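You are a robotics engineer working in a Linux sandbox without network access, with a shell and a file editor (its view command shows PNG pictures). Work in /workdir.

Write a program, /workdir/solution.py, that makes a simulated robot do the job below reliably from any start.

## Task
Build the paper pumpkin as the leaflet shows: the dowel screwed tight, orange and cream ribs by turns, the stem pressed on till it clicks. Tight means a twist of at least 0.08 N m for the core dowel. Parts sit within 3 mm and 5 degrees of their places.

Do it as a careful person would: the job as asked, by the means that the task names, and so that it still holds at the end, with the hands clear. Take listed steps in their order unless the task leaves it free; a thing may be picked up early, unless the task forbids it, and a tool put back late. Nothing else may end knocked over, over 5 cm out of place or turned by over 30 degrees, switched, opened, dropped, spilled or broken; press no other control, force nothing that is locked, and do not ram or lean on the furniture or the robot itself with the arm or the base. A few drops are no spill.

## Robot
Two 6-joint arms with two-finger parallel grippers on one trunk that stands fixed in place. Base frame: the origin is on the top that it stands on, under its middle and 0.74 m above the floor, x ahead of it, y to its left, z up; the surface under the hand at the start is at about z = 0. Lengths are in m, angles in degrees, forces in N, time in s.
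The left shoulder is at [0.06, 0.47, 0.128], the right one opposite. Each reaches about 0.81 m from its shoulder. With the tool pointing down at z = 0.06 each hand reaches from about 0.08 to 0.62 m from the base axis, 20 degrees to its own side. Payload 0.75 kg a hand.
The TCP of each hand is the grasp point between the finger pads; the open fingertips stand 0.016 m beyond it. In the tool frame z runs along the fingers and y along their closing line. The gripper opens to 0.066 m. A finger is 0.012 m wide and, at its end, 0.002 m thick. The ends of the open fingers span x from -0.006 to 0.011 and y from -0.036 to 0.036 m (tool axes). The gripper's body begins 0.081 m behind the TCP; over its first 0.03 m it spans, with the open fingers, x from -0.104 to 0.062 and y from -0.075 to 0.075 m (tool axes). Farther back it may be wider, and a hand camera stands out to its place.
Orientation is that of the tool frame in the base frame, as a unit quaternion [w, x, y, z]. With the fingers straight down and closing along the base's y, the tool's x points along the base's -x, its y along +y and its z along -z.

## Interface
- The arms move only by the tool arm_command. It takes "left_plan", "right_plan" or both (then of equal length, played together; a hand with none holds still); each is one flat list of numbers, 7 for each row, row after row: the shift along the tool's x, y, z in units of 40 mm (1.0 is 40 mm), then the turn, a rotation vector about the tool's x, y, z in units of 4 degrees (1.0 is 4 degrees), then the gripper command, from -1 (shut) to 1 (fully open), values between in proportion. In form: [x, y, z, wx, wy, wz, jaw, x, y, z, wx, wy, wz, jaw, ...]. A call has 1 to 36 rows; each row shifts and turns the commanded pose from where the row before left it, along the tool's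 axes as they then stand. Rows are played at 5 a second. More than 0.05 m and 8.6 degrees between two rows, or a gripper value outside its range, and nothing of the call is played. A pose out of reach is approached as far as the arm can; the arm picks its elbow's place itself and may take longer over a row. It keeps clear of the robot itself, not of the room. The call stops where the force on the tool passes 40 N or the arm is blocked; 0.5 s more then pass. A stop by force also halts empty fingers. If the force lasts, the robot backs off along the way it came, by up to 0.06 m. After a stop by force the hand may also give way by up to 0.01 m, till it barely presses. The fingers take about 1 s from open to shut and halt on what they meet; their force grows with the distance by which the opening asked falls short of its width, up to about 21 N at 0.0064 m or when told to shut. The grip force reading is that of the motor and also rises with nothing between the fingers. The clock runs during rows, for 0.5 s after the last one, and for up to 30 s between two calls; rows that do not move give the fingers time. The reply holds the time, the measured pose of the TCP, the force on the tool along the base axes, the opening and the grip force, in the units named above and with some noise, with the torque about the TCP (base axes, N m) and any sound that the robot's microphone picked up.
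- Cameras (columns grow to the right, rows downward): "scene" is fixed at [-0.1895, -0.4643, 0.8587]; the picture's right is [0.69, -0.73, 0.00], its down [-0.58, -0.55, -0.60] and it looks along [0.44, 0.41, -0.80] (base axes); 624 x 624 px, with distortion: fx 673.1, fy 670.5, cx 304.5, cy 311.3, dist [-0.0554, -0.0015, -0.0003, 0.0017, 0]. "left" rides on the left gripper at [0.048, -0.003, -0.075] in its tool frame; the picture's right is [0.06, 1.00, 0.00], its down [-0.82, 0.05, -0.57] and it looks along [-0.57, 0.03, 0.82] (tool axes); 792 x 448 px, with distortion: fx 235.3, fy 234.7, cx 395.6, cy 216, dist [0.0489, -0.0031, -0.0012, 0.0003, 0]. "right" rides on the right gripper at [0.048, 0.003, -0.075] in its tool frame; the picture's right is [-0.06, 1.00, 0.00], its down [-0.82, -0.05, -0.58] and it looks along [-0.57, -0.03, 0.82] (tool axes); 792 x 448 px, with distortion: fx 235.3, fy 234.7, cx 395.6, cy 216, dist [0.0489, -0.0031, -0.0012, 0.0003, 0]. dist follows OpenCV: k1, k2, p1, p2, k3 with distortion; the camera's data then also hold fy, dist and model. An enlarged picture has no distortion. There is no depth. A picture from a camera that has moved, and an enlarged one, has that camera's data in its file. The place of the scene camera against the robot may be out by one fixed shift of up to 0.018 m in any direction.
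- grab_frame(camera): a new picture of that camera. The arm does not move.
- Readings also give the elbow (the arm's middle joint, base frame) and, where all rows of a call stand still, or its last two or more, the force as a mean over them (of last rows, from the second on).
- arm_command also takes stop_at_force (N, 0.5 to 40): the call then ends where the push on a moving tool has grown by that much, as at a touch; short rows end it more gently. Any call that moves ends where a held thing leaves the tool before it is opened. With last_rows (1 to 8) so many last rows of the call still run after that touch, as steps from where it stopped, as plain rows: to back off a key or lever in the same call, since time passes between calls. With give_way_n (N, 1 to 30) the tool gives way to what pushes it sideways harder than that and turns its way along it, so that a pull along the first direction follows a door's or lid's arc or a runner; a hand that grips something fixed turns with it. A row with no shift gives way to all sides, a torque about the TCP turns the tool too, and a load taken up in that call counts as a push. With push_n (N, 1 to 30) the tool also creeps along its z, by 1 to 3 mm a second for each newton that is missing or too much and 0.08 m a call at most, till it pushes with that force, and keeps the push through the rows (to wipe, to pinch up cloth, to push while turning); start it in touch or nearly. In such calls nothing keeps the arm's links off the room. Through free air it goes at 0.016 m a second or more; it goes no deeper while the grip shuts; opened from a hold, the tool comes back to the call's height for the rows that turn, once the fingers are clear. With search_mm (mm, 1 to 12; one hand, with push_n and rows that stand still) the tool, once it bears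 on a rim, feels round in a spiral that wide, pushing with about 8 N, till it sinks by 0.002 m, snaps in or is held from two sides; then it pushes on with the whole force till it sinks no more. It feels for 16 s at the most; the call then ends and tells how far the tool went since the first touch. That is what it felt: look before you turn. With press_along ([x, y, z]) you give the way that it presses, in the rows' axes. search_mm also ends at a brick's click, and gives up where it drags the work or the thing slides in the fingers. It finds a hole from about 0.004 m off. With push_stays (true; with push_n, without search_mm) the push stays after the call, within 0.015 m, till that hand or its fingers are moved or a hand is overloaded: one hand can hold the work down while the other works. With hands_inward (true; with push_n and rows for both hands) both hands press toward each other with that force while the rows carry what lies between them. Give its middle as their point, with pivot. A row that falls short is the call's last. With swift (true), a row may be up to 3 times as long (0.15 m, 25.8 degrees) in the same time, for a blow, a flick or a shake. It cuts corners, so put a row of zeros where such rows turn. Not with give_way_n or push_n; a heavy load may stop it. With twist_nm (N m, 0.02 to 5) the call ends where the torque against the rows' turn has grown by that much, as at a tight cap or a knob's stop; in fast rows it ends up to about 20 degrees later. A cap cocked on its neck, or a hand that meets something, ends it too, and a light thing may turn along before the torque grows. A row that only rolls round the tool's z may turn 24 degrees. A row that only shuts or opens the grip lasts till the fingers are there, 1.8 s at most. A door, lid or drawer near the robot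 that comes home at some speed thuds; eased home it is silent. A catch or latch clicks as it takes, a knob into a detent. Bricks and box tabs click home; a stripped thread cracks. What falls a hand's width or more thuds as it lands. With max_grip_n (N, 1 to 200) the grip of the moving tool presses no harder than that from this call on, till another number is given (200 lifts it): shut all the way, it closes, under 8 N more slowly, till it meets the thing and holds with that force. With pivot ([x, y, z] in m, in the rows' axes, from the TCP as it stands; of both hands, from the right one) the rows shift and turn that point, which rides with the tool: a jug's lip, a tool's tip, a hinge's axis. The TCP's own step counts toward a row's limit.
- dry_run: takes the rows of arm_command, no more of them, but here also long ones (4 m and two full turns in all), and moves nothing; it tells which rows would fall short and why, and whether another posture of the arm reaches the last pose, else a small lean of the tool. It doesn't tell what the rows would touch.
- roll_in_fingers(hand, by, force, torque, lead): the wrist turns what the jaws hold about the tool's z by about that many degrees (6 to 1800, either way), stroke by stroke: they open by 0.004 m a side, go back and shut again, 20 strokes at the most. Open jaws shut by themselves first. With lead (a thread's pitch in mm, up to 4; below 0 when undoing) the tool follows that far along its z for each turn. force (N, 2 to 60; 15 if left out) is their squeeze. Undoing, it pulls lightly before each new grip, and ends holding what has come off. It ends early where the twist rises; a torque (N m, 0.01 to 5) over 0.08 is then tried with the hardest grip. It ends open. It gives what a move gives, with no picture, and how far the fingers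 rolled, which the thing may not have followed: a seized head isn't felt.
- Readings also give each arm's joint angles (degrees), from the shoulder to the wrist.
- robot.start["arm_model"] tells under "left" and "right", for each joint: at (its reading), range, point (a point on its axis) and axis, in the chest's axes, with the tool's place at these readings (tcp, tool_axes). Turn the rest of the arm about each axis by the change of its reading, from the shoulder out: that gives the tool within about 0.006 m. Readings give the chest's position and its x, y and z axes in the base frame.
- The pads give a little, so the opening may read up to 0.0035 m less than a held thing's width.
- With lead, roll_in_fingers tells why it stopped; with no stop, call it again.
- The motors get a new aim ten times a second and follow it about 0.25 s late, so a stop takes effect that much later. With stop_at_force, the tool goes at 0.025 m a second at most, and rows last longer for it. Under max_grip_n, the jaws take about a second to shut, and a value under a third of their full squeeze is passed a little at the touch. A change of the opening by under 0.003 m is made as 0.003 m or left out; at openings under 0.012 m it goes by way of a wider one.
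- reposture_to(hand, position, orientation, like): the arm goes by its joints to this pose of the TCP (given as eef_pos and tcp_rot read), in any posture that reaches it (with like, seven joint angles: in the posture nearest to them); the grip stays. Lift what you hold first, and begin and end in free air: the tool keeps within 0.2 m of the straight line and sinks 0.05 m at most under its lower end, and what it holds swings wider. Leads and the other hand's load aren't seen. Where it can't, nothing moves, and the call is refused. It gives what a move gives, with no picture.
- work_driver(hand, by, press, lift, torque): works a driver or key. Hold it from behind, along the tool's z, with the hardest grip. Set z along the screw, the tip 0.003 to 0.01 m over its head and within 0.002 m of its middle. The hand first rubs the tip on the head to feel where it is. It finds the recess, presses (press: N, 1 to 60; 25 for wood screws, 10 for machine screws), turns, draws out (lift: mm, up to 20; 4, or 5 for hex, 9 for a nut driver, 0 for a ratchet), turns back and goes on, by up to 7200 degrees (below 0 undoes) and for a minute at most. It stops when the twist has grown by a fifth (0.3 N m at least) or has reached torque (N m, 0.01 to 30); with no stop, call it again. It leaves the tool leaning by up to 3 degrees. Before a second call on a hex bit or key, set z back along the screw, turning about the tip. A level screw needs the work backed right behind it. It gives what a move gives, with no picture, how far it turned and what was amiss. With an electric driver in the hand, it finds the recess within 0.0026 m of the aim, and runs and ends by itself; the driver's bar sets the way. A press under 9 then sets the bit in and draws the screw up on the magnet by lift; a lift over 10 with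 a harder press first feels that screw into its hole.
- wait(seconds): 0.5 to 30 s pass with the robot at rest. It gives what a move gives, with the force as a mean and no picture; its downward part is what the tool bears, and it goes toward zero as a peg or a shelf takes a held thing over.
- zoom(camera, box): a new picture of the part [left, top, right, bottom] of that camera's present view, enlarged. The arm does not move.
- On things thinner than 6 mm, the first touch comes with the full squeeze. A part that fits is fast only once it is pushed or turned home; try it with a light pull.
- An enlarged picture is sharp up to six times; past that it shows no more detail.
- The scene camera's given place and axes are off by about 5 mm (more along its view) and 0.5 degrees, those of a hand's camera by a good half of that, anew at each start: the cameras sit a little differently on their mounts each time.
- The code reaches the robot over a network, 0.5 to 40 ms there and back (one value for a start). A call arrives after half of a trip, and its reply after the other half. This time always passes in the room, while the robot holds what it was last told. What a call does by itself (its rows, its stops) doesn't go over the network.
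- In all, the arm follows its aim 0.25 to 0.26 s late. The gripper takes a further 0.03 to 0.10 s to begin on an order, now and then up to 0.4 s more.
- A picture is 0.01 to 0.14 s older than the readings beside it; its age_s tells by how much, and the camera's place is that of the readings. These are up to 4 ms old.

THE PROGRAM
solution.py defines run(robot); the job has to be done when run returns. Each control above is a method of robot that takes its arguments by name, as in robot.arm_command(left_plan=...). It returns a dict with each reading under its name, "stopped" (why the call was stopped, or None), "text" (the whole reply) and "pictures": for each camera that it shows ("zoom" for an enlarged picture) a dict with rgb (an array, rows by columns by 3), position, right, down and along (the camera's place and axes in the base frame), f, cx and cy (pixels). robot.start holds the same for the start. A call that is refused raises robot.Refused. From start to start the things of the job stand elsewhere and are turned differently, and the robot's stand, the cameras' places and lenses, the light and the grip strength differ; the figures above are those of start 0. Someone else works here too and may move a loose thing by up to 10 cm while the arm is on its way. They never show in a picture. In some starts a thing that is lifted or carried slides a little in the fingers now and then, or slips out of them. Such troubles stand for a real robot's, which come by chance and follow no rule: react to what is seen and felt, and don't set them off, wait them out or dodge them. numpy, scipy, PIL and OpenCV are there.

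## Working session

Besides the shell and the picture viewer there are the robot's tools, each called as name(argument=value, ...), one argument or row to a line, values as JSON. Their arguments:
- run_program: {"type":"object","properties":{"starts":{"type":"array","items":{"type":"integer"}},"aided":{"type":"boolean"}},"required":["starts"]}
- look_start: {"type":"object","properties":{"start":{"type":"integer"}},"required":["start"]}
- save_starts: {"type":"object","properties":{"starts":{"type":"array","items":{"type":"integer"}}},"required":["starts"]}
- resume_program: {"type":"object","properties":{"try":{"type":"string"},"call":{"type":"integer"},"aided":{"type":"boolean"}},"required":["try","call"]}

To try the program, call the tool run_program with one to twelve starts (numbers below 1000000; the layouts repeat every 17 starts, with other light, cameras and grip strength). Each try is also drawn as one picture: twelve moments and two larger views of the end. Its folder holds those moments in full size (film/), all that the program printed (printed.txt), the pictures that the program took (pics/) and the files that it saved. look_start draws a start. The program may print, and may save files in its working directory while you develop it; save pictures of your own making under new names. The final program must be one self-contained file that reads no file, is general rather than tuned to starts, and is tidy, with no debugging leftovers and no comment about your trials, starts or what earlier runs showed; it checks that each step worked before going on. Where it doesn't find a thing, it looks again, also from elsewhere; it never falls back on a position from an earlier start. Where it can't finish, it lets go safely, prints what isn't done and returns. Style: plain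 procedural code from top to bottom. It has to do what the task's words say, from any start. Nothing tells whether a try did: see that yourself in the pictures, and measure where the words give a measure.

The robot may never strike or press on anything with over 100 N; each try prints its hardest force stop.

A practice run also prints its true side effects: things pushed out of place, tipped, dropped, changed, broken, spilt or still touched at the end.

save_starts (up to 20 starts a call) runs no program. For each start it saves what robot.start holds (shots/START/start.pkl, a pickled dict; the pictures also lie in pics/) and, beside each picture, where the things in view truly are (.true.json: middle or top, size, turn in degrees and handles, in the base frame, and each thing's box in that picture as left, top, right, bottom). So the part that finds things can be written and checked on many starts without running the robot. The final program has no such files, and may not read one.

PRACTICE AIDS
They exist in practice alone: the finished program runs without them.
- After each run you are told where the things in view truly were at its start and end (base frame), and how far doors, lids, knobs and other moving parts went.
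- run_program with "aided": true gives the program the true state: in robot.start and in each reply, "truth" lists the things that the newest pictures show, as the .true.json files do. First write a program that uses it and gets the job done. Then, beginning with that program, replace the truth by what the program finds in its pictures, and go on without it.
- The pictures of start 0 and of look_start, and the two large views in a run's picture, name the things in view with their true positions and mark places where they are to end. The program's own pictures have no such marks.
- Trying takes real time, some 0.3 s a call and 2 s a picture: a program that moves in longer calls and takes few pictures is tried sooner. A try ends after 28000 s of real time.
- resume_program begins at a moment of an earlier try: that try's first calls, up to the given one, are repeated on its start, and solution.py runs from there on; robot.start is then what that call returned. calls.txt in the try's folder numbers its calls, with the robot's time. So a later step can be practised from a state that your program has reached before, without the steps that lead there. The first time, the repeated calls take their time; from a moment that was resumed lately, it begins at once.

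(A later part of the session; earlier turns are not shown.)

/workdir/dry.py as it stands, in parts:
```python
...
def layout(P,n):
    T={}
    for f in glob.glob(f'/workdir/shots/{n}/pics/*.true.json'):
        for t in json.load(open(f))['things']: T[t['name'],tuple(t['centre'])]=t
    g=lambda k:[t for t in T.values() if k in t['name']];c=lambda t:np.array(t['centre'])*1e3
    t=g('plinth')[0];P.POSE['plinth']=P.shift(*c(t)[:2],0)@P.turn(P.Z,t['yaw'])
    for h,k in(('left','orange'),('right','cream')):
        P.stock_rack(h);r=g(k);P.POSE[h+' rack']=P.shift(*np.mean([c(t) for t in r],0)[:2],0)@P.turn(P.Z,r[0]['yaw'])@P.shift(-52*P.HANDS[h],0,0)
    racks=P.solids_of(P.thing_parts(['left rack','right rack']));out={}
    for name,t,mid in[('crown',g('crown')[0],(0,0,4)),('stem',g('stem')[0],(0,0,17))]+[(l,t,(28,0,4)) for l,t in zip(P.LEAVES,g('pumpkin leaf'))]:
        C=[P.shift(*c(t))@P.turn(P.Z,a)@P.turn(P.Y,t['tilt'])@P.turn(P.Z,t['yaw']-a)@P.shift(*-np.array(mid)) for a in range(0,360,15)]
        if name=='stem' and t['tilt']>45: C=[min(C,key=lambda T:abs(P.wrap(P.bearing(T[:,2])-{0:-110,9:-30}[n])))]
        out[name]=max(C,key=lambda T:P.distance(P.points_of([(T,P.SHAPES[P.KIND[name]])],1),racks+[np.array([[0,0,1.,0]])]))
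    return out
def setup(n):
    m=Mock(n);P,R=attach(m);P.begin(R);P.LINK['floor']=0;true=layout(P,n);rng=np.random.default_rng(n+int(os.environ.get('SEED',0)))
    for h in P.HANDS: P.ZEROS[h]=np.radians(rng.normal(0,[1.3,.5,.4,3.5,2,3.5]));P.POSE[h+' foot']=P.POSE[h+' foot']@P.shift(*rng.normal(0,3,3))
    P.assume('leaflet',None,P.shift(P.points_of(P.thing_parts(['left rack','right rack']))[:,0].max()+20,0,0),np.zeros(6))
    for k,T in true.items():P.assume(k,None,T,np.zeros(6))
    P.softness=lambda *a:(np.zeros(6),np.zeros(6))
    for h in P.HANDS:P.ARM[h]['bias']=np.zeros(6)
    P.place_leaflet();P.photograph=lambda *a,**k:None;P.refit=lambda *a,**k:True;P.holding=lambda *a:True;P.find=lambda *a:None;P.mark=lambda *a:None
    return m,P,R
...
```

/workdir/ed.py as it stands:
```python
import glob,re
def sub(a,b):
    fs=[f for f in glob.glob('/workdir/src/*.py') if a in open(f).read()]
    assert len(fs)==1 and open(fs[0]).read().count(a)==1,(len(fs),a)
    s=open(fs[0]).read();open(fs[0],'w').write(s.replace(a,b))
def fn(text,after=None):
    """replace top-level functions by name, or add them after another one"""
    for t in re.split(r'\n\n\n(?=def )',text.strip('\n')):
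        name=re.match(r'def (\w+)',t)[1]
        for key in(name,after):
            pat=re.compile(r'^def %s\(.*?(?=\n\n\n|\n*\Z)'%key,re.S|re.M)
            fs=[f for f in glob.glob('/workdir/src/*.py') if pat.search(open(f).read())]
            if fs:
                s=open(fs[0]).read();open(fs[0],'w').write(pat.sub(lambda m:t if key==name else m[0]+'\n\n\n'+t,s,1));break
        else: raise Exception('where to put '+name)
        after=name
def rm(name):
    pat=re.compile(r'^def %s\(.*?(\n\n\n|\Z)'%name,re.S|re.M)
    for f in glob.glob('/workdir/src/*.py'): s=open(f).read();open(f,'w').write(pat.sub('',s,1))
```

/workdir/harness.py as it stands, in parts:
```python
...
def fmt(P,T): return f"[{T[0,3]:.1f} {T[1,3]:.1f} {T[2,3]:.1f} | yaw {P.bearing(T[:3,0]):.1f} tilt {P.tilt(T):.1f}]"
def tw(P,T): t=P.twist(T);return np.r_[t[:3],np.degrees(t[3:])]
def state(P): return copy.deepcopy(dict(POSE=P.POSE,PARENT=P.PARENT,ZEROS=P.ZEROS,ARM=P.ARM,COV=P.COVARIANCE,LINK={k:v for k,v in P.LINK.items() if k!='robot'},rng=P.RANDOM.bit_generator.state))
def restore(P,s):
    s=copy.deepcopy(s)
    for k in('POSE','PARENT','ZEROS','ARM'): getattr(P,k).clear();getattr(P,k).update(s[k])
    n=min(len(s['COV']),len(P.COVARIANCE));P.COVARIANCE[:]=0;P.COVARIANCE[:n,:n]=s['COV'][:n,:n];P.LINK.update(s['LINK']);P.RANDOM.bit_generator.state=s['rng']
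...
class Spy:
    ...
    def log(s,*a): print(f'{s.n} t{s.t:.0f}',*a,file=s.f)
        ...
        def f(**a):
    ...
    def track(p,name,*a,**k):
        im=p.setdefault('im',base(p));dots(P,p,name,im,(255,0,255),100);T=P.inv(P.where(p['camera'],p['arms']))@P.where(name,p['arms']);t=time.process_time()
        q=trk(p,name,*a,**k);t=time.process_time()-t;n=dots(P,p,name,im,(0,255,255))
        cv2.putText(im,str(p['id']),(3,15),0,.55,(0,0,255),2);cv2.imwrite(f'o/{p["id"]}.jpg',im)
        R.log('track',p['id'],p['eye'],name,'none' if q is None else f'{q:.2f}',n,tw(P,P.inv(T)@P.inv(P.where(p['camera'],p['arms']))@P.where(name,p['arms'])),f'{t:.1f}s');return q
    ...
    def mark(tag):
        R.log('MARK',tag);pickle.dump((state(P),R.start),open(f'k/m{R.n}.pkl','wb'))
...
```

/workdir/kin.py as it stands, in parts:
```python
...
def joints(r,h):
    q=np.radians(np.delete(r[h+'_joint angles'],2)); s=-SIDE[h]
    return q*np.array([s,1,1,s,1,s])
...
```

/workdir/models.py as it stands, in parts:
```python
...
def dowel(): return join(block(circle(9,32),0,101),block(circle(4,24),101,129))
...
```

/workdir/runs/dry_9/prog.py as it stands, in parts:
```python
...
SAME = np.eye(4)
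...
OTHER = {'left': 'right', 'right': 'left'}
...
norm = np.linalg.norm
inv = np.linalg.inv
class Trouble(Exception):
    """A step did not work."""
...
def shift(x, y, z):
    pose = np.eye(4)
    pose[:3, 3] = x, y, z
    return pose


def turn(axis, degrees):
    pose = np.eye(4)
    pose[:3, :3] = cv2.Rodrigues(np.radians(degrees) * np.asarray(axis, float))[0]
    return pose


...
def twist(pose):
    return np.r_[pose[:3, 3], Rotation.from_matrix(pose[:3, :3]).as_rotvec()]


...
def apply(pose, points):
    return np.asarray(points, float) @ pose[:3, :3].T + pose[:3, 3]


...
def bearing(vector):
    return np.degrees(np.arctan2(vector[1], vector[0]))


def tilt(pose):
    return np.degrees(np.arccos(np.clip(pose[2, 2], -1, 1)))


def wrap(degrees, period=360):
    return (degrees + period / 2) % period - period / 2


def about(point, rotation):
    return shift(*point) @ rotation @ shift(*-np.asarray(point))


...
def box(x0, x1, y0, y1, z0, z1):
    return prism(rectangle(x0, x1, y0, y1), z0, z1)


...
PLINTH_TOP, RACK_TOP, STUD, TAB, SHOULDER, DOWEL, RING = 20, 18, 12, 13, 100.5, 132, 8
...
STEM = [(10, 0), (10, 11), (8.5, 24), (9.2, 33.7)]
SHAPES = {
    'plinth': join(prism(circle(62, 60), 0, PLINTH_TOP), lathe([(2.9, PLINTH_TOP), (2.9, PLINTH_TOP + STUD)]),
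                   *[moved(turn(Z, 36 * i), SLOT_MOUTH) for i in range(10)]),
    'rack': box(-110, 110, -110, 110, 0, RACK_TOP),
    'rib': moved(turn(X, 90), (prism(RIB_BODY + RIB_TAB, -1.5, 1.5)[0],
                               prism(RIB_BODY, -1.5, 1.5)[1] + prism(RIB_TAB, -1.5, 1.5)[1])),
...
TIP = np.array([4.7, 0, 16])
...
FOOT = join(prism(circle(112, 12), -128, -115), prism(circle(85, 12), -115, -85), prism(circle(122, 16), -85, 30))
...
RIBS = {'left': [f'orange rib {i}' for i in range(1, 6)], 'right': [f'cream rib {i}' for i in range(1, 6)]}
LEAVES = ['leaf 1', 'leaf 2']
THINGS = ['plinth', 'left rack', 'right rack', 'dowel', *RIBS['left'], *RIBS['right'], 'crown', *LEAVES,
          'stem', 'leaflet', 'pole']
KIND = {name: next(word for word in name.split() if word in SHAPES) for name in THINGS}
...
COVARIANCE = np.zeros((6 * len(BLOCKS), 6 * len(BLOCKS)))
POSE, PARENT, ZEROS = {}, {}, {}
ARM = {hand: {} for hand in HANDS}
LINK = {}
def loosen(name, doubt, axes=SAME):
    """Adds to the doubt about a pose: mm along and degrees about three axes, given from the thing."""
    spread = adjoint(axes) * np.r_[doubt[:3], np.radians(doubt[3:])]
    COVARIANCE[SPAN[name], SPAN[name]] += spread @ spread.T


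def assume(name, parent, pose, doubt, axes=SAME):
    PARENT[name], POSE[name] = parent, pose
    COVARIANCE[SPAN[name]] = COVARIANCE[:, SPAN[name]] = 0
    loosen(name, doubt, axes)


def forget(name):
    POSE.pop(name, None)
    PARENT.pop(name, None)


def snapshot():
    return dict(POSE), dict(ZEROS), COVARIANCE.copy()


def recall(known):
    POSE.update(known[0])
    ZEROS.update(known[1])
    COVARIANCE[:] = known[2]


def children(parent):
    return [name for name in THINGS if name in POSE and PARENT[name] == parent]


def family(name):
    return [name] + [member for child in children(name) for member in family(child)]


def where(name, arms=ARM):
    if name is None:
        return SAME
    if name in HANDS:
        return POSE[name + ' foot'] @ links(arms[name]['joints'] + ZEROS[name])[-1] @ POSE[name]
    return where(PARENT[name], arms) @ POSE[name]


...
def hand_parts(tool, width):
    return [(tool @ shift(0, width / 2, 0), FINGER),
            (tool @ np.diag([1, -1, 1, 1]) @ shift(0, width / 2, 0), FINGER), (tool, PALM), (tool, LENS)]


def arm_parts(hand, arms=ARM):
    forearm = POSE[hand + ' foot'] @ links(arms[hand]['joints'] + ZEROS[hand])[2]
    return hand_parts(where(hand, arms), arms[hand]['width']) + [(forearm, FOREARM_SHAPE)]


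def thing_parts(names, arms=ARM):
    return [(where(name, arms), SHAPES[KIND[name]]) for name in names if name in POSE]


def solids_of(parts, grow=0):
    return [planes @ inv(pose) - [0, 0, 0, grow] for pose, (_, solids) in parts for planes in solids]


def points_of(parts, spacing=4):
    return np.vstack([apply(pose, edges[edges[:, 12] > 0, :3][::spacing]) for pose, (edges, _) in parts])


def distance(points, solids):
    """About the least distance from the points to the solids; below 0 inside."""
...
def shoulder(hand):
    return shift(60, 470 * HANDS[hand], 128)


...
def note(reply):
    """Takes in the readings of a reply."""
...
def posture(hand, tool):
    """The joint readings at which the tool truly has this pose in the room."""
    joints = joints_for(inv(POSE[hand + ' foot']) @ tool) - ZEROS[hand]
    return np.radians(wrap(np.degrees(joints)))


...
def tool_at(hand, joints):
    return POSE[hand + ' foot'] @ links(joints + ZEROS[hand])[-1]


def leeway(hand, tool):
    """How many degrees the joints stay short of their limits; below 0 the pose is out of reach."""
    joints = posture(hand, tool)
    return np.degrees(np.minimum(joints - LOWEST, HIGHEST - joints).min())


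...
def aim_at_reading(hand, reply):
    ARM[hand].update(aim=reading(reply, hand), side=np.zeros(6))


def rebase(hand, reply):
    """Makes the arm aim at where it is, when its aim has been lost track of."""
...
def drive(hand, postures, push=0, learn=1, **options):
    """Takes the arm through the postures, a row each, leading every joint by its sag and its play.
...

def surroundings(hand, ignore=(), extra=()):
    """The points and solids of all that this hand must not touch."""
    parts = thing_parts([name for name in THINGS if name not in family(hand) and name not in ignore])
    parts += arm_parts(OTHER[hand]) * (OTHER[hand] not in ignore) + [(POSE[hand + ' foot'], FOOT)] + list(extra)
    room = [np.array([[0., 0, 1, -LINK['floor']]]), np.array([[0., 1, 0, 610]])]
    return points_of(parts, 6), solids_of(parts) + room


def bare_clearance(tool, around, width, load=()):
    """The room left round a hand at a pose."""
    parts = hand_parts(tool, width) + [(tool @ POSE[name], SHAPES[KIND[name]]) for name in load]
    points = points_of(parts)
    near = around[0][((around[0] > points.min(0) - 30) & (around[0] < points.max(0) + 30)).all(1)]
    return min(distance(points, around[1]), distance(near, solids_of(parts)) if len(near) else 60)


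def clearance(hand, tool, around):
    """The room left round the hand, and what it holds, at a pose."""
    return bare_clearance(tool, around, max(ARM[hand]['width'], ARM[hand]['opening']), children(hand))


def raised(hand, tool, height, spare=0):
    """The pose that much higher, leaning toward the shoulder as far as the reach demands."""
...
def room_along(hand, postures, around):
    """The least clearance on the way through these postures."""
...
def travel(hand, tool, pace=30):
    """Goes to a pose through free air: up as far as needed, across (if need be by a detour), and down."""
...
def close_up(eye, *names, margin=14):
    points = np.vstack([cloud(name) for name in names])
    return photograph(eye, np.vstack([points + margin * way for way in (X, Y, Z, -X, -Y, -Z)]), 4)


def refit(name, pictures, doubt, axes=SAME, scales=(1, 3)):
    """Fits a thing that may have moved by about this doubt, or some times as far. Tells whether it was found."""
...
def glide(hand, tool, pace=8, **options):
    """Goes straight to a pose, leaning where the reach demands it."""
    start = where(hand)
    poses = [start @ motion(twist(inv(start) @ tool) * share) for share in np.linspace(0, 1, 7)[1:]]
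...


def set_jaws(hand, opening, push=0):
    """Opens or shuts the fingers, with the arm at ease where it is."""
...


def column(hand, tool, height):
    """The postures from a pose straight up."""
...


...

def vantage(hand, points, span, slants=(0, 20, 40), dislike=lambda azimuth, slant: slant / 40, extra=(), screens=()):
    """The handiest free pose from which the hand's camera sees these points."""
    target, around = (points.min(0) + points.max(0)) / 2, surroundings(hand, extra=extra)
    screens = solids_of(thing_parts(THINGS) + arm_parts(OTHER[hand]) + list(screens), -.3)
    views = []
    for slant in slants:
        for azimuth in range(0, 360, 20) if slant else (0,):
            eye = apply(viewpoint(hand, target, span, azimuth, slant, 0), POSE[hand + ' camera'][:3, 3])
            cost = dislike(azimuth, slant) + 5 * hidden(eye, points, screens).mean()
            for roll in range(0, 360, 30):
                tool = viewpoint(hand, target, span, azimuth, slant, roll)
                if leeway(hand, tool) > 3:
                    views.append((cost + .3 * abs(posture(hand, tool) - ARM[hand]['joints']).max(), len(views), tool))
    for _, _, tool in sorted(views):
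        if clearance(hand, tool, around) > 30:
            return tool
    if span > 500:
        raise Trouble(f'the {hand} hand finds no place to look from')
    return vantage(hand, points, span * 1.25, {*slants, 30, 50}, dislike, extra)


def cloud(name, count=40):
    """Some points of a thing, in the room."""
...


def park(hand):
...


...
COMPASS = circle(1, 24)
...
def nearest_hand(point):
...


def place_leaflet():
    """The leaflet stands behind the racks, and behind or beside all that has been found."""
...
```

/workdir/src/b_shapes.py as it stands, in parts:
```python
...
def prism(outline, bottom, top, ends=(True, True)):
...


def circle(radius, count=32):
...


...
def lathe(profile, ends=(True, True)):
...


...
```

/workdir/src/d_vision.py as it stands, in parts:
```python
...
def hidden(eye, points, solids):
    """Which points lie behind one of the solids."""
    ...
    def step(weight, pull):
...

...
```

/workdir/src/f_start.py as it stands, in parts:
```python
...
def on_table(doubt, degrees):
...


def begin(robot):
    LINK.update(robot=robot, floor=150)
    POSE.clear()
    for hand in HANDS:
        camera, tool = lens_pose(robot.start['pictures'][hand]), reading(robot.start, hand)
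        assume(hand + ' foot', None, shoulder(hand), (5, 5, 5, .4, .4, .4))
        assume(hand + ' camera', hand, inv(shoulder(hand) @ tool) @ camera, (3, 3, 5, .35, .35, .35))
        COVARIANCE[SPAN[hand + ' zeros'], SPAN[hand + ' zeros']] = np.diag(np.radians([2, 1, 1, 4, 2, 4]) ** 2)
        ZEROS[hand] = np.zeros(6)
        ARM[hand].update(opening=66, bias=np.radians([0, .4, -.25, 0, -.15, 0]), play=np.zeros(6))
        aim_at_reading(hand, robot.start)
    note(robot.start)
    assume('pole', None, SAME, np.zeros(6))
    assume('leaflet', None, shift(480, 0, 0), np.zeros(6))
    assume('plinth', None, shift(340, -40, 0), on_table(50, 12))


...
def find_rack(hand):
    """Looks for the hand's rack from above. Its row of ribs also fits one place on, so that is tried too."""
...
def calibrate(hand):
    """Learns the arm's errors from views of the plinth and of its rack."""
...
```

```bash
cd /workdir && cat > src/h_handle.py <<'EOF'


# ---------------------------------------------------------------- taking and setting down

SLIP = np.array([3, .4, 4, 1.5, 6, 1.5])


def pinch(point, yaw, lean=0):
    """The tool pose with the fingertips' middle at a point, from above, its camera and its lean toward yaw."""
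    return shift(*point) @ turn(Z, yaw) @ turn(Y, lean) @ turn(X, 180) @ shift(*-TIP)


def grasps_of(name):
    """The ways to hold a thing: how much each is disliked, the tool's pose from the thing, and the width."""
    kind, around = KIND[name], range(0, 360, 30)
    if kind == 'rib':
        return [(abs(lean) / 8 + (yaw == 0) / 2, pinch([42, 0, 78], yaw, lean), 3)
                for yaw in (0, 180) for lean in (0, -9, 9, -18, 18)]
    if kind == 'plinth':
        height, width = (PIN_TOP - 14, 8) if mounted('dowel') else (PLINTH_TOP + 3.5, 5.8)
        return [(abs(lean) / 10, pinch([0, 0, height + abs(lean) / 15], yaw, lean), width)
                for yaw in range(0, 360, 20) for lean in (0, -12, 12, -24, 24)]
    if kind in ('crown', 'leaf'):
        yaws, width = (range(0, 360, 36), 48) if kind == 'crown' else ((0, 180, -12, 12, 168, 192), 20)
        top = SAME if tilt(where(name)) < 90 else about([0, 0, RING / 2], turn(X, 180))
        return [(abs(lean) / 12 + (kind == 'leaf' and yaw % 180 != 0), top @ pinch([0, 0, 2 + abs(lean) / 16], yaw, lean), width)
                for yaw in yaws for lean in range(-50, 51, 10)]
    height, width = (18, 19) if kind == 'stem' else (78, 18)
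    if tilt(where(name)) < 30:
        return [(abs(lean) / 10, pinch([0, 0, height + 7], yaw, lean) @ shift(0, 0, 7), width)
                for yaw in around for lean in (0, -15, 15, -30, 30)]
    up = bearing(where(name)[2, :2])
    return [(abs(lean) / 15, pinch([0, 0, height + 6], up + yaw + skew, lean * way) @ shift(0, 0, 4.5), width)
            for yaw, way in ((0, 1), (180, -1)) for lean in range(35, 146, 10) for skew in (0, -12, 12)]


def strain(hand, tool, rise):
    """A dislike of poses near the joints' limits; infinite out of reach."""
    spare = min(leeway(hand, tool), leeway(hand, shift(0, 0, rise) @ tool))
    return np.inf if spare < 0 else 3 * np.exp(-spare / 6) + abs(posture(hand, tool)[3])


def open_to(tool, around, width, least):
    """Whether a hand fits at a pose and can draw back from it."""
    return (bare_clearance(tool, around, width) > least
            and bare_clearance(shift(0, 0, 20) @ tool @ shift(0, 0, -40), around, width) > 11)


def holder(name):
    return PARENT[name] if PARENT.get(name) in HANDS else None


def choose(name, goals, rise=20):
    """The handiest hand, grasp, width and goal (a pose in the room) for a thing, or None."""
    plans, held = [], holder(name)
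    hands = [held] if held else [hand for hand in HANDS if not children(hand)]
    grasps = [(0, inv(POSE[name]), ARM[held]['grip'])] if held else grasps_of(name)
    for hand in hands:
        for number, (dislike, grasp, _) in enumerate(grasps):
            tool = where(name) @ grasp
            dislike += 0 if held else strain(hand, tool, 25)
            for goal in goals if dislike < np.inf else ():
                cost = dislike + strain(hand, goal @ grasp, rise)
                cost += .1 * abs(posture(hand, tool) - posture(hand, goal @ grasp))[5]
                plans += [(cost, len(plans), hand, number, goal)] * int(cost < np.inf)
    around = {hand: surroundings(hand, [name, OTHER[hand]]) for hand in hands}
    barred = set()
    for _, _, hand, number, goal in sorted(plans):
        _, grasp, width = grasps[number]
        if (hand, number) in barred:
            continue
        if not held and not open_to(where(name) @ grasp, around[hand], width + 14, -.6):
            barred.add((hand, number))
        elif open_to(goal @ grasp, around[hand], width + 8, -3 if held else 0):
            return hand, grasp, width, goal


def attach(name, parent, doubt=(0,) * 6, axes=SAME):
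    assume(name, parent, inv(where(parent)) @ where(name), doubt, axes)


def fingers_from(name):
    """The axes of the fingertips that hold a thing, from the thing."""
    return inv(POSE[name]) @ shift(*TIP)


def holding(hand):
    return abs(ARM[hand]['width'] + 1 - ARM[hand]['grip']) < .9 + ARM[hand]['grip'] / 8


def make_way(hand, point):
    """Sends the other hand off if it is near where this one is to work."""
    if distance(point + np.outer([0, 100, 200, 300], Z), solids_of(arm_parts(OTHER[hand]), 100)) < 60:
        park(OTHER[hand])


def overlap(tool, name):
    """How far the fingers at this pose reach past the near end of a thing."""
    corners = apply(inv(tool), cloud(name, 200))
    return TIP[2] - corners[abs(corners[:, 0]) < 25, 2].min(initial=TIP[2])


def take(hand, name, grasp, width):
    """Comes down over a thing, looking on the way, and grips it. False if it is not where it was."""
    make_way(hand, where(name)[:3, 3])
    height = overlap(where(name) @ grasp, name) + 9

    def backed(gap):
        return where(name) @ grasp @ shift(0, 0, -gap)

    def there():
        if name == 'plinth':
            return survey([close_up(hand, name)], 1, 4)
        return refit(name, [close_up(hand, name)], (.8, .8, .3, 1, .3, .7), scales=(1, 4))

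    ARM[hand].update(opening=min(66, width + 16), grip=width)
    travel(hand, raised(hand, backed(height), 20))
    if not there():
        return False
    glide(hand, backed(height))
    if not there():
        return False
    for attempt in range(4):
        if attempt:
            glide(hand, backed(12))
        glide(hand, backed(0), 6, learn=height > 25)
        miss = apply(inv(backed(0)) @ where(hand), TIP) - TIP
        log('miss', miss)
        if (abs(miss) < (3 if width < 4 else 2.2, 1.8, 4 if height > 25 else 2)).all():
            break
    set_jaws(hand, 0)
    attach(name, hand)
    if not holding(hand):
        let_go(hand, name, None)
        return False
    POSE[name] = shift(0, inv(grasp)[1, 3] - POSE[name][1, 3], 0) @ POSE[name]
    loosen(name, (.7, .5, .7, 1.5, 1.5, 4 if KIND[name] == 'leaf' else 2), fingers_from(name))
    log('taken', name, ARM[hand]['width'], tw(POSE[name] @ grasp))
    return True


def lift(hand, height):
    """Goes straight up, till the readings show that the hand is there."""
    start = where(hand)
    for extra in (0, 5, 10):
        glide(hand, raised(hand, start, height + extra), 6, learn=0)
        if where(hand)[2, 3] > start[2, 3] + height - 6:
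            return
    raise Trouble(f'the {hand} hand does not come up')


def let_go(hand, name, parent):
    """Opens the fingers and draws them back."""
    set_jaws(hand, min(66, ARM[hand]['grip'] + 10))
    attach(name, parent)
    glide(hand, raised(hand, where(hand) @ shift(0, 0, -overlap(where(hand), name) - 25), 0), learn=0)


def set_down(hand, name, goal):
    """Sets what the hand holds on the table."""
    make_way(hand, goal[:3, 3])
    tool = goal @ inv(POSE[name])
    travel(hand, raised(hand, tool, 20), 20)
    glide(hand, tool, 5, learn=0, push=2)
    let_go(hand, name, None)


def touch(hand, points, leans, around, least=0):
    """The handiest free pose with the shut fingers' lowest corner on the first point, that can go on to the others."""
    tools = []
    for lean in leans:
        for azimuth in range(0, 360, 15):
            for roll in (0, -25, 25, 155, 180, 205) if lean else (0,):
                tool = pinch(points[0], azimuth, lean) @ about(TIP, turn(Z, roll))
                tool = tool @ shift(5.75 * np.sign(tool[2, 0].round(3)), 0, 0)
                way = [shift(*point - points[0]) @ tool for point in points]
                tools.append((max(strain(hand, pose, 12) for pose in way) + lean / 30, len(tools), way))
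    for cost, _, way in sorted(tools):
        if cost < np.inf and all(open_to(pose, around, 0, least) for pose in way):
            return way[0]


def poke(hand, tool, push):
    """Comes down to a pose with shut fingers, and pushes."""
    ARM[hand]['opening'] = 0
    travel(hand, raised(hand, tool, 25))
    glide(hand, raised(hand, tool, 8))
    return glide(hand, tool, 4, push=push, learn=0)


def drag(name):
    """Hooks a fingertip into a part's hole and pulls it toward free room."""
    middle = apply(where(name), [0, 0, RING / 2])
    hand = nearest_hand(middle)
    around = surroundings(hand, [name, OTHER[hand]])
    walls = solids_of(thing_parts(set(THINGS) - {name}) + [(POSE[hand + ' foot'], FOOT)])

    def merit(way):
        rooms = [distance((middle + length * way + 2 * Z)[None], walls) for length in (0, 15, 30, 50, 70)]
        span = norm((middle + 70 * way - shoulder(hand)[:3, 3])[:2])
        return 20 * min(min(rooms) - min(rooms[0], 25), 0) + min(rooms[-1], 50) - max(280 - span, span - 450, 0)

    for way in sorted(np.c_[COMPASS, np.zeros(len(COMPASS))], key=merit)[:-7:-1]:
        tool = touch(hand, [middle + 2 * Z - way, middle + 2 * Z + 70 * way], (30, 40, 50), around)
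        if tool is not None:
            log('drag', name, middle, way, np.degrees(posture(hand, tool)).round())
            make_way(hand, middle)
            poke(hand, tool, 3)
            glide(hand, shift(*70 * way) @ tool, 4, push=4, learn=0)
            lift(hand, 30)
            POSE[name] = shift(*50 * way) @ POSE[name]
            return forget(name)
    raise Trouble(f'the {name} is out of reach')
EOF
cat > src/i_job.py <<'EOF'


# ---------------------------------------------------------------- watching the pumpkin

PIN_TOP = PLINTH_TOP + DOWEL
TAB_MIDDLE = np.array([37.5, 0, -TAB / 2])


def mounted(*kinds):
    """The parts of these kinds that are on the plinth, from the bottom up."""
    return sorted([name for name in children('plinth') if KIND[name] in kinds], key=lambda name: POSE[name][2, 3])


def in_its_slot(rib):
    """Expects a rib in its slot, with the play that it has there."""
    lean = np.clip(np.degrees(twist(inv(PLACE[rib]) @ POSE[rib])[3]), -3, 3)
    assume(rib, 'plinth', PLACE[rib] @ about(TAB_MIDDLE, turn(X, lean)), (.4, .15, .05, 2, .05, .4), shift(*TAB_MIDDLE))


def survey(pictures, *doubts):
    """Fits the plinth with all that stands on it, then piece by piece, since the ribs have play."""
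    before, ribs = snapshot(), [rib for rib in mounted('rib') if rib in DONE]
    for doubt in doubts:
        loosen('plinth', on_table(doubt, min(doubt, 5 + doubt / 6)))
        for picture in pictures:
            track(picture, 'plinth', .35)
        rough = POSE['plinth']
        recall(before)
        POSE['plinth'] = rough
        loosen('plinth', on_table(min(doubt, 2), min(doubt, 2)))
        for rib in ribs:
            in_its_slot(rib)
        shares = [track(picture, name, .55 if name == 'plinth' else .7) for name in ['plinth'] + ribs for picture in pictures]
        if np.median([share for share in shares if share is not None] or [0]) > .65:
            return True
        recall(before)
    return False


def find_plinth():
    """Looks for the plinth from above, with a free hand."""
    for attempt in range(4):
        middle = where('plinth')[:3, 3]
        hand = min(HANDS, key=lambda side: (bool(children(side)), (side != nearest_hand(middle)) ^ (attempt == 2)))
        ARM[hand]['opening'] = 66
        make_way(hand, middle)
        travel(hand, vantage(hand, cloud('plinth'), 350, [12 * attempt]))
        assume('plinth', None, shift(*middle[:2], 0) @ turn(Z, bearing(where('plinth')[:, 0])), on_table(1, 1))
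        if survey([close_up(hand, 'plinth', margin=120)], 5, 50, 150):
            return
    raise Trouble('the plinth is not to be found')


def watch(hand, name, place):
    """Brings the idle hand to where it sees a part over its place from the side."""
    plinth, side = where('plinth'), HANDS[hand]
    pose = plinth @ shift(0, 0, 30) @ place
    keep_out = [(plinth, prism(circle(165, 12), 0, 600)),
                (shift(*plinth[:3, 3]), box(-300, 400, *sorted((30 * side, -400 * side)), 0, 600))]
    points = points_of([(pose, SHAPES[KIND[name]])], 1)

    def dislike(azimuth, slant):
        edge_on = np.cos(np.radians(azimuth - bearing(pose[:, 0]))) ** 2 if KIND[name] == 'rib' else 0
        return 4 * edge_on + (70 - slant) / 30

    tool = vantage(hand, points[::len(points) // 30 + 1], 340, (45, 55, 65), dislike, keep_out)
    if abs(posture(hand, tool) - ARM[hand]['joints']).max() > .25 or ARM[hand]['opening'] < 66:
        ARM[hand]['opening'] = 66
        travel(hand, tool, 40)


def inspect(name, doubt, unsure=1):
    """Sees with both hands' cameras where the plinth and a part are. Tells whether the part was found."""
    eyes = sorted(HANDS, key=lambda hand: -norm((where(hand) - where(name))[:3, 3]))
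    pictures = [close_up(eye, 'plinth', name) for eye in eyes]
    if not survey(pictures, 2 * unsure, 6, 30):
        raise Trouble('the plinth is not where it was')
    if KIND[name] not in ('rib', 'dowel'):
        pictures = [close_up(eye, name) for eye in eyes]
    return refit(name, pictures, doubt, fingers_from(name) if holder(name) else SAME, sorted({unsure, 1, 2.5}))


def misfit(name):
    """How far a part's lower end is from its place, in mm and degrees."""
    end = shift(*TAB_MIDDLE * [1, 1, 2]) if KIND[name] == 'rib' else SAME
    return twist(inv(where('plinth') @ PLACE[name] @ end) @ where(name) @ end) * np.repeat([1, np.degrees(1)], 3)


# ---------------------------------------------------------------- building

STEPS = [['dowel'], RIBS['left'], RIBS['right'], ['crown'], LEAVES, ['stem']]
AIMS = [(.4, 0), (.8, 0), (1.7, 0), (.6, 1.3), (.6, -1.3), (-1, 0), (2.8, 0), (1.2, 2.4), (1.2, -2.4)]


def places_for(name):
    """The poses on the plinth that suit a part, and how deep it goes into or over what holds it.

    The first leaf lies over a cream rib, the second 126 degrees clockwise from it."""
    if name == 'dowel':
        return [shift(0, 0, PLINTH_TOP + 3) @ turn(Z, angle) for angle in range(0, 360, 15)], STUD - 3
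    taken = [bearing(PLACE[part][:, 0]) for part in mounted(KIND[name])]
    if KIND[name] == 'rib':
        return [shift(0, 0, PLINTH_TOP) @ turn(Z, angle) for angle in range(36 * (name in RIBS['right']), 360, 72)
                if all(abs(wrap(angle - other)) > 18 for other in taken)], TAB
    level = PLINTH_TOP + SHOULDER + RING * len(mounted('crown', 'leaf'))
    angles = {'crown': range(0, 360, 36), 'stem': range(0, 360, 15),
              'leaf': [taken[0] - 126] if taken else range(37, 360, 72)}[KIND[name]]
    return [shift(0, 0, level) @ turn(Z, angle) for angle in angles], PIN_TOP - level


def work_spot():
    """The place for the plinth that both hands reach best, clear of the racks."""
    boards = points_of(thing_parts(['left rack', 'right rack']))[:, :2]
    ribs = points_of(thing_parts(children('left rack') + children('right rack') + ['pole']))[:, :2]

    def cost(spot):
        crowding = max(0, 78 - norm(boards - spot, axis=1).min()) + max(0, 112 - norm(ribs - spot, axis=1).min())
        return max(norm(POSE[hand + ' foot'][:2, 3] - spot) for hand in HANDS) + 5 * crowding

    return np.array(min([(x, y) for x in range(215, 260, 5) for y in range(-50, 41, 5)], key=cost))


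def spare_places(name):
    """Upright poses for a part on free spots of the table, away from where the pumpkin is built."""
    parts = thing_parts(set(THINGS) - {name})
    others, solids = points_of(parts)[:, :2], solids_of(parts)
    spots = [np.array([x, y]) for x in range(60, 200, 20) for y in range(-180, 181, 20)]
    rooms = [(min(norm(others - spot, axis=1).min(), norm(spot - LINK['spot']) - 100), *spot) for spot in spots
             if distance(np.r_[spot, 5][None], solids) > 0]
    best = [max(room for room in rooms if room[2] * side > 0) for side in (1, -1)]
    return [shift(x, y, 0) @ turn(Z, yaw) for _, x, y in best for yaw in range(0, 360, 20)]


def look_for(name):
    if KIND[name] in ('rib', 'dowel'):
        hunt(name)
    else:
        find([name], [LAST_SEEN[name][:2]])


def pick_up(name, goals, rise):
    """Takes a part so that it can go to one of the goals, or at least be taken anew from there."""
    for attempt in range(6):
        if name not in POSE:
            look_for(name)
        plan, rack = choose(name, goals, rise) or choose(name, spare_places(name)), PARENT[name]
        if not plan:
            drag(name)
            continue
        hand, grasp, width, _ = plan
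        log('plan', name, hand, tw(grasp), np.degrees(posture(hand, where(name) @ grasp)).round())
        if take(hand, name, grasp, width):
            return lift(hand, 40 if where(name)[2, 3] > SHOULDER else 28)
        if rack and PARENT[name] == rack and not attempt:
            find_rack(rack.split()[0])
        else:
            forget(name)
    raise Trouble(f'the {name} cannot be taken')


def put_aside(name):
    """Sets a held part on a free spot, or lets it go just above one."""
    log('aside', name)
    hand, places = holder(name), spare_places(name)
    hanging = shift(*-where(name)[:2, 3], 2 - cloud(name, 400)[:, 2].min()) @ where(name)
    plan = choose(name, places) or choose(name, [place @ hanging for place in places])
    if not plan:
        raise Trouble(f'there is no room to set the {name} down')
    set_down(hand, name, plan[3])
    forget(name)


def move_plinth():
    """Brings the plinth to where both hands reach it."""
    for _ in range(5):
        if norm(where('plinth')[:2, 3] - LINK['spot']) < 14:
            return
        for name in set(children(None)) & {'crown', *LEAVES, 'stem'}:
            if norm(cloud(name)[:, :2] - LINK['spot'], axis=1).min() < 125:
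                pick_up(name, [], 0)
                put_aside(name)
                look_for(name)
        goals = [shift(*LINK['spot'], 0) @ turn(Z, bearing(where('plinth')[:, 0]) + angle) for angle in (0, -20, 20)]
        plan = choose('plinth', goals[:1]) or choose('plinth', goals)
        if not plan:
            raise Trouble('the plinth is out of reach')
        hand, grasp, width, goal = plan
        if take(hand, 'plinth', grasp, width):
            lift(hand, 15)
            set_down(hand, 'plinth', goal)
            assume('plinth', None, goal, on_table(1, 1))
            if survey([close_up(hand, 'plinth')], 4, 10):
                continue
        find_plinth()
    raise Trouble('the plinth does not stay in place')


def lookout(hand, name, tool):
    """A shift to the side from a pose over a part's place, at which the hand's camera sees what is to take the part."""
    around, place = surroundings(hand), where('plinth') @ PLACE[name]
    if KIND[name] == 'rib':
        return max([length * place[:3, 0] for length in (45, 35, 25, 15)],
                   key=lambda step: min(20, room_along(hand, column(hand, shift(*step) @ tool, 130), around)))
    peg = apply(place, [(x, y, z) for x, y in circle(9, 6) for z in (0, 15, 30)])

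    def cost(step):
        pose = shift(*step) @ tool
        screens = solids_of(hand_parts(pose, ARM[hand]['width'])[:2] + [(pose @ POSE[name], SHAPES[KIND[name]])])
        return (hidden((pose @ POSE[hand + ' camera'])[:3, 3], peg, screens).mean()
                - min(leeway(hand, pose), 0) / 40 - min(clearance(hand, pose, around), 15) / 10)

    return min(40 * np.c_[COMPASS, np.zeros(len(COMPASS))], key=cost)


def put_in(hand, name, depth):
    """Lowers the part that the hand holds into its place; where it does not go in, tries close by."""
    inward = turn(Z, bearing(shoulder(hand)[:3, 3] - where('plinth')[:3, 3]))

    def above(height, aim=(0, 0)):
        place = where('plinth') @ PLACE[name] @ shift(3 * (KIND[name] == 'rib' and height > depth + 10), 0, height)
        return shift(*apply(inward, [*aim, 0])) @ place @ inv(POSE[name])

    def check(unsure):
        before = POSE[name]  # log
        if not holding(hand) or not inspect(name, SLIP, unsure):
            raise Trouble(f'the {name} is not in the fingers as it was')
        if norm(twist(POSE[name] @ inv(before)) * [1, 1, 1, 50, 50, 50]) > 2.5: log('slip', tw(POSE[name] @ inv(before)))

    def enters(aim):
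        free = ARM[hand]['force'][2]
        for sunk in (4.5, 7.5):
            glide(hand, above(depth - sunk, aim), 4, learn=0)
            log('in', hover, misfit(name)[:3], ARM[hand]['force'][2] - free)
            if misfit(name)[2] < depth - 2.2 or ARM[hand]['force'][2] > free + 8:
                break
        return misfit(name)[2] < depth - 2.2

    watch(OTHER[hand], name, PLACE[name])
    aside = shift(*lookout(hand, name, above(depth + 25)))
    for attempt, aim in enumerate(AIMS):
        if attempt % 3 == 0:
            (glide if attempt else travel)(hand, raised(hand, aside @ above(depth + 25), 0))
            check(1)
        glide(hand, above(depth + 16))
        check(.4 if attempt % 3 else .1)
        glide(hand, above(depth + 6, aim), 5)
        hover = misfit(name)[:3]  # log
        if norm(misfit(name)[:2]) < 2.2 + norm(aim) and enters(aim):
            glide(hand, above(-1), 5, learn=0, push=1)
            check(.4)
            log('seat', misfit(name)[:3], misfit(name)[3:], ARM[hand]['force'])
            if misfit(name)[2] < 4:
                return
        else: log('hover', hover)
        glide(hand, above(depth + 26), learn=.5)
    raise Trouble(f'the {name} does not go in')


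def hold_plinth(hand):
    """Presses the plinth down near its rim, clear of the other hand as that turns the dowel."""
    middle = where('plinth')[:3, 3]
    sweep = lathe([(25, 95), (70, 178), (118, 205), (118, 400)])
    around = surroundings(hand, ['plinth'], [(where('plinth'), sweep)])
    rim = [apply(where('plinth') @ turn(Z, angle), [48, 0, PLINTH_TOP]) for angle in range(18, 360, 36)]
    for point in sorted(rim, key=lambda point: norm(point - shoulder(hand)[:3, 3]))[:3]:
        tool = touch(hand, [point], (40, 47, 54, 61), around, 8)
        if tool is not None:
            log('hold', np.degrees(posture(hand, tool)).round(), 180 - tilt(tool))
            poke(hand, tool, 3)
            glide(hand, tool, push=12, learn=0)
            return
    raise Trouble(f'the {hand} hand finds no room to hold the plinth')


def screw_down(hand):
    """Turns the dowel clockwise, stroke by stroke, till it sits on the plinth and is tight."""
    def posture_at(roll):
        axis = shift(*where('plinth')[:2, 3], PLINTH_TOP + 79)
        postures = [posture(hand, axis @ pinch([0, 0, 0], yaw) @ shift(2, 0, 0)) for yaw in range(0, 360, 3)]
        return min(postures, key=lambda joints: abs(np.degrees(joints[5]) - roll))

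    def roll_to(joints, step, **options):
        count = int(np.degrees(abs(joints - ARM[hand]['joints'])[5]) / step) + 2
        return drive(hand, np.linspace(ARM[hand]['joints'], joints, count + 1)[1:], **options)

    def gap():
        assume('dowel', 'plinth', shift(0, 0, POSE['dowel'][2, 3]), np.zeros(6))
        if not inspect('dowel', (.1, .1, 1, .3, .3, 0), 2):
            raise Trouble('the dowel does not stand on the stud')
        log('stroke', tw(POSE['dowel']), fmt(where('plinth')), ARM[OTHER[hand]]['force'])
        return POSE['dowel'][2, 3] - PLINTH_TOP

    ARM[hand]['opening'], tight = 36, False
    travel(hand, raised(hand, tool_at(hand, posture_at(-160)), 70))
    hold_plinth(OTHER[hand])
    gap()
    glide(hand, tool_at(hand, posture_at(-160)))
    for _ in range(8):
        set_jaws(hand, 0)
        if roll_to(posture_at(135), 8, push=3, learn=0, twist_nm=.09)['stopped']:
            log('stop at', np.degrees(ARM[hand]['joints'][5]), ARM[hand]['torque'], ARM[hand]['force'])
            roll_to(ARM[hand]['joints'] + np.radians([0, 0, 0, 0, 0, 25]), 3, push=3, learn=0)
            log('torque', ARM[hand]['torque'] * 100, ARM[hand]['force'])
            tight = True
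        set_jaws(hand, 36)
        tight &= gap() < .6
        if tight:
            break
        roll_to(posture_at(-160), 8)
    lift(OTHER[hand], 25)
    lift(hand, 70)
    if not tight:
        raise Trouble('the dowel does not get tight')
    PLACE['dowel'] = shift(0, 0, PLINTH_TOP)
    assume('dowel', 'plinth', PLACE['dowel'], np.full(6, .05))


def press_home(hand):
    """Presses on the stem with shut fingers, harder and harder, till it clicks."""
    tool = touch(hand, [apply(where('stem'), [0, 0, STEM[-1][1]])], (0, 5), surroundings(hand, ['stem']))
    if tool is None:
        raise Trouble('the stem is out of reach')
    heard = poke(hand, tool, 3)['text']
    for push in range(10, 39, 4):
        if 'snap' in heard or 'click' in heard:
            break
        heard = glide(hand, tool, push=push, learn=0)['text']
        log('press', push, ARM[hand]['force'], (where(hand) - tool)[:3, 3], (where(hand) - tool)[:2, 2] * 57)
    glide(hand, tool, learn=0)
    lift(hand, 25)
    set_jaws(hand, 66)


def turn_leaf(name):
    """Pushes a leaf's blade round with a finger till it points the right way."""
    side = np.sign(misfit(name)[5])
    _, hand, yaw = min((strain(hand, where(name) @ pinch([43, 25 * side, 2], yaw), 5), hand, yaw)
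                       for hand in HANDS for yaw in (0, 180))
    watch(OTHER[hand], name, PLACE[name])
    poke(hand, where('plinth') @ PLACE[name] @ turn(Z, misfit(name)[5]) @ pinch([43, 31 * side, 2], yaw), 0)
    glide(hand, where('plinth') @ PLACE[name] @ pinch([43, 22.4 * side, 2], yaw), 3, learn=0)
    glide(hand, where('plinth') @ PLACE[name] @ pinch([43, 31 * side, 8], yaw))
    ARM[hand]['opening'] = 0
    lift(hand, 45)


def verify(name):
    """Looks whether a part sits in its place; if not, it counts as loose again."""
    if not inspect(name, (.7, .7, 1.5, 2, 3 if name in LEAVES else 1, 2 * (KIND[name] not in ('dowel', 'stem')))):
        forget(name)
        raise Trouble(f'the {name} is not on the pumpkin')
    log('RESULT', name, misfit(name))
    limits = {'leaf': (2.5, 2.5, 3, 10, 10, 20), 'stem': (2.5, 2.5, 3.5, 8, 8, 360),
              'dowel': (2, 2, 4, 3, 3, 360)}.get(KIND[name], (2.5, 2.5, 2.5, 4.5, 4.5, 3.5))
    if (abs(misfit(name)) > limits).any():
        attach(name, None, np.full(6, .5))
        raise Trouble(f'the {name} does not sit in its place')


def mount(name):
    """Does what is still to be done for one part."""
    for _ in range(4):
        if PARENT.get(name) == 'plinth':
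            break
        places, depth = places_for(name)
        if not holder(name):
            move_plinth()
            pick_up(name, [where('plinth') @ place for place in places], depth + 12)
            mark('held ' + name)
        plan = choose(name, [where('plinth') @ place for place in places], depth + 8)
        if not plan:
            put_aside(name)
            continue
        PLACE[name] = inv(where('plinth')) @ plan[3]
        put_in(plan[0], name, depth)
        let_go(plan[0], name, 'plinth')
        mark('in ' + name)
    if PARENT.get(name) != 'plinth':
        raise Trouble(f'no grip suits the {name}')
    verify(name)
    hand = min(HANDS, key=lambda side: norm((where(side) - where(name))[:2, 3]))
    if name == 'dowel':
        screw_down(hand)
    if name == 'stem':
        press_home(hand)
        verify(name)
        if misfit(name)[2] > .9:
            raise Trouble('the stem has not clicked home')
    DONE.add(name)
    mark('done ' + name)
EOF
cat > src/z_run.py <<'EOF'


def recover(troubles):
    """Draws the hands back and takes stock after something went wrong."""
    for hand in HANDS:
        for name in children(hand):
            if name == 'plinth':
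                set_jaws(hand, 22)
                attach(name, None)
            elif not holding(hand):
                forget(name)
        if clearance(hand, where(hand), surroundings(hand)) < 25:
            glide(hand, raised(hand, where(hand), 45), learn=0)
    find_plinth()
    for name in children('left') + children('right'):
        if troubles % 2 == 0:
            put_aside(name)


def straighten_leaves():
    for _ in range(5):
        for hand in HANDS:
            watch(hand, 'stem', PLACE['stem'])
        for name in LEAVES:
            verify(name)
        worst = max(LEAVES, key=lambda name: abs(misfit(name)[5]))
        if abs(misfit(worst)[5]) < 2:
            return
        turn_leaf(worst)


def build():
    for group in STEPS:
        waiting, troubles, shaken = list(group), 0, False
        while waiting:
            try:
                if shaken:
                    recover(troubles)
                mount(waiting[0])
                waiting, shaken = waiting[1:], False
            except Trouble as trouble:
                log('TROUBLE', waiting[0], trouble)
                mark('trouble')
                troubles, shaken = troubles + 1, True
                if troubles > 4 + len(group):
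                    raise
                print(f'Trying again: {trouble}.')
                if PARENT.get(waiting[0]) is None:
                    waiting = waiting[1:] + waiting[:1]
    straighten_leaves()


def run(robot):
    begin(robot)
    park('right')
    for hand in HANDS:
        calibrate(hand)
        park(hand)
    place_leaflet()
    LINK.update(floor=0, spot=work_spot())
    mark('cal')
    find(['crown', *LEAVES, 'stem'])
    mark('found')
    build()
    for hand in HANDS:
        park(hand)
EOF
cat > /tmp/e.py <<'EOF'
import sys;sys.path.insert(0,'/workdir')
from ed import *
sub("POSE, PARENT, ZEROS = {}, {}, {}\n","POSE, PARENT, ZEROS, PLACE, LAST_SEEN, DONE = {}, {}, {}, {}, {}, set()\n")
fn('''
def forget(name):
    if name in POSE:
        LAST_SEEN[name] = cloud(name).mean(0)
        del POSE[name], PARENT[name]


def play(hand, steps, **options):
    """Sends steps of the aim to the robot, as rows."""
    jaw = np.clip(ARM[hand]['opening'] / 33 - 1, -1, 1)
    for first in range(0, len(steps), 36):
        rows = [[*step[:3] / 40, *np.degrees(step[3:]) / 4, jaw] for step in steps[first:first + 36]]
        reply = note(LINK['robot'].arm_command(**{hand + '_plan': np.ravel(rows).tolist()}, **options))
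        if reply['stopped']:
            aim_at_reading(hand, reply)
            if 'torque grew' in reply['text']:
                break
            raise Trouble(f'the {hand} arm was stopped ({reply["stopped"]})')
        if 'out of reach' in reply['text']:
            rebase(hand, reply)
            raise Trouble(f'the {hand} arm fell short')
        if 'leant' in reply['text']:
            raise Trouble(f'the {hand} arm met something')
    return reply
''')
sub("    POSE.clear()\n","    POSE.clear()\n    DONE.clear()\n")
sub(", extra=(), screens=()):",", extra=()):")
sub(" + arm_parts(OTHER[hand]) + list(screens), -.3)"," + arm_parts(OTHER[hand]), -.3)")
sub("    middle = where('plinth')[:3, 3]\n    sweep","    sweep")
fn('''
def hunt(name):
    raise Trouble(f'the {name} is not to be found')
''','find')
s=open('/workdir/harness.py').read()
s=s.replace("dict(POSE=P.POSE,","dict(PLACE=P.PLACE,LAST_SEEN=P.LAST_SEEN,DONE=P.DONE,POSE=P.POSE,").replace("for k in('POSE','PARENT','ZEROS','ARM'): getattr(P,k).clear();getattr(P,k).update(s[k])","for k in('POSE','PARENT','ZEROS','ARM','PLACE','LAST_SEEN','DONE'): getattr(P,k).clear();getattr(P,k).update(s.get(k,()))")
open('/workdir/harness.py','w').write(s)
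s=open('/workdir/dry.py').read()
s=s[:s.index("    P.place_leaflet();")]+'''    P.place_leaflet();P.LINK['spot']=P.work_spot();P.photograph=lambda *a,**k:None;P.refit=P.survey=P.holding=lambda *a,**k:True;P.mark=lambda *a:None
    fg=P.forget;old={}
    def forget(k): old[k]=P.where(k);fg(k)
    def find(names,places=()):
        for k in names: T=old[k];P.assume(k,None,P.shift(*T[:2,3],18*(P.distance(np.r_[T[:2,3],9][None],P.solids_of(P.thing_parts(['right rack'])))<0))@P.turn(P.Z,P.bearing(T[:,0])),np.zeros(6))
    P.forget,P.find=forget,find
    ac=m.arm_command
    def arm_command(**a):
        r=ac(**a)
        if 'twist_nm' in a and len(a.get('left_plan',a.get('right_plan')))<100: r.update(stopped='x',text='torque grew');P.POSE['dowel'][2,3]=20
        return r
    m.arm_command=arm_command
    return m,P,R
if __name__=='__main__':
  for n in map(int,sys.argv[1:]):
    os.makedirs(f'/workdir/runs/dry_{n}',exist_ok=True);os.chdir(f'/workdir/runs/dry_{n}');t=time.process_time()
    try:
        m,P,R=setup(n)
        for h in P.HANDS:P.park(h)
        P.build()
        for l in P.LEAVES: P.POSE[l]=P.POSE[l]@P.turn(P.Z,4);P.turn_leaf(l)
        for h in P.HANDS:P.park(h)
        print(n,'ok',round(m.t),'cpu',round(time.process_time()-t),P.where('plinth')[:2,3].round(),flush=True)
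    except Exception as e: print(n,repr(e),[f'{f.name}:{f.lineno}' for f in traceback.extract_tb(e.__traceback__)[1:]],flush=True)
'''
open('/workdir/dry.py','w').write(s)
EOF
python3 /tmp/e.py; cat > dryall.sh <<'EOF'
cd /workdir; (timeout 560 python3 dry.py 0 1 2 3 4 5 6 7 8 > /tmp/d1 2>&1 & timeout 560 python3 dry.py 9 10 11 12 13 14 15 16 > /tmp/d2 2>&1; wait; cat /tmp/d1 /tmp/d2 | uniq)
EOF
sh dryall.sh
```

```text
0 ok 558 cpu 31 [215.   0.]
Trying again: the right hand finds no room to hold the plinth.
Trying again: the left hand finds no room to hold the plinth.
1 Trouble('the left hand finds no room to hold the plinth') ['build:1708', 'mount:1662', 'screw_down:1574', 'hold_plinth:1551']
Trying again: the right hand finds no room to hold the plinth.
Trying again: the left hand finds no room to hold the plinth.
2 Trouble('the left hand finds no room to hold the plinth') ['build:1708', 'mount:1662', 'screw_down:1574', 'hold_plinth:1551']
Trying again: the right hand finds no room to hold the plinth.
Trying again: the left hand finds no room to hold the plinth.
3 Trouble('the left hand finds no room to hold the plinth') ['build:1708', 'mount:1662', 'screw_down:1574', 'hold_plinth:1551']
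Trying again: the right hand finds no room to hold the plinth.
Trying again: the left hand finds no room to hold the plinth.
4 Trouble('the left hand finds no room to hold the plinth') ['build:1708', 'mount:1662', 'screw_down:1574', 'hold_plinth:1551']
Trying again: the right hand finds no room to hold the plinth.
Trying again: the left hand finds no room to hold the plinth.
5 Trouble('the left hand finds no room to hold the plinth') ['build:1708', 'mount:1662', 'screw_down:1574', 'hold_plinth:1551']
Trying again: the right hand finds no room to hold the plinth.
6 Trouble('the right hand finds no room to hold the plinth') ['build:1708', 'mount:1662', 'screw_down:1574', 'hold_plinth:1551']
Trying again: the right hand finds no room to hold the plinth.
Trying again: the left hand finds no room to hold the plinth.
7 Trouble('the left hand finds no room to hold the plinth') ['build:1708', 'mount:1662', 'screw_down:1574', 'hold_plinth:1551']
Trying again: the right hand finds no room to hold the plinth.
Trying again: the left hand finds no room to hold the plinth.
8 Trouble('the left hand finds no room to hold the plinth') ['build:1708', 'mount:1662', 'screw_down:1574', 'hold_plinth:1551']
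Trying again: the right hand finds no room to hold the plinth.
Trying again: the left hand has no free way.
9 ok 550 cpu 51 [215.   0.]
Trying again: the right hand has no free way.
Trying again: the left hand finds no room to hold the plinth.
10 Trouble('the left hand finds no room to hold the plinth') ['build:1708', 'mount:1662', 'screw_down:1574', 'hold_plinth:1551']
Trying again: the right hand finds no room to hold the plinth.
Trying again: the left hand finds no room to hold the plinth.
11 Trouble('the left hand finds no room to hold the plinth') ['build:1708', 'mount:1662', 'screw_down:1574', 'hold_plinth:1551']
12 ok 563 cpu 35 [215.   0.]
13 ok 545 cpu 32 [215.   0.]
Trying again: the right hand finds no room to hold the plinth.
Trying again: the left hand finds no room to hold the plinth.
14 Trouble('the left hand finds no room to hold the plinth') ['build:1708', 'mount:1662', 'screw_down:1574', 'hold_plinth:1551']
Trying again: the right hand finds no room to hold the plinth.
15 Trouble('the right hand finds no room to hold the plinth') ['build:1708', 'mount:1662', 'screw_down:1574', 'hold_plinth:1551']
Trying again: the right hand finds no room to hold the plinth.
Trying again: the left hand has no free way.
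16 Trouble('the left hand has no free way') ['build:1708', 'mount:1662', 'screw_down:1574', 'hold_plinth:1548', 'poke:1253', 'travel:744']
```

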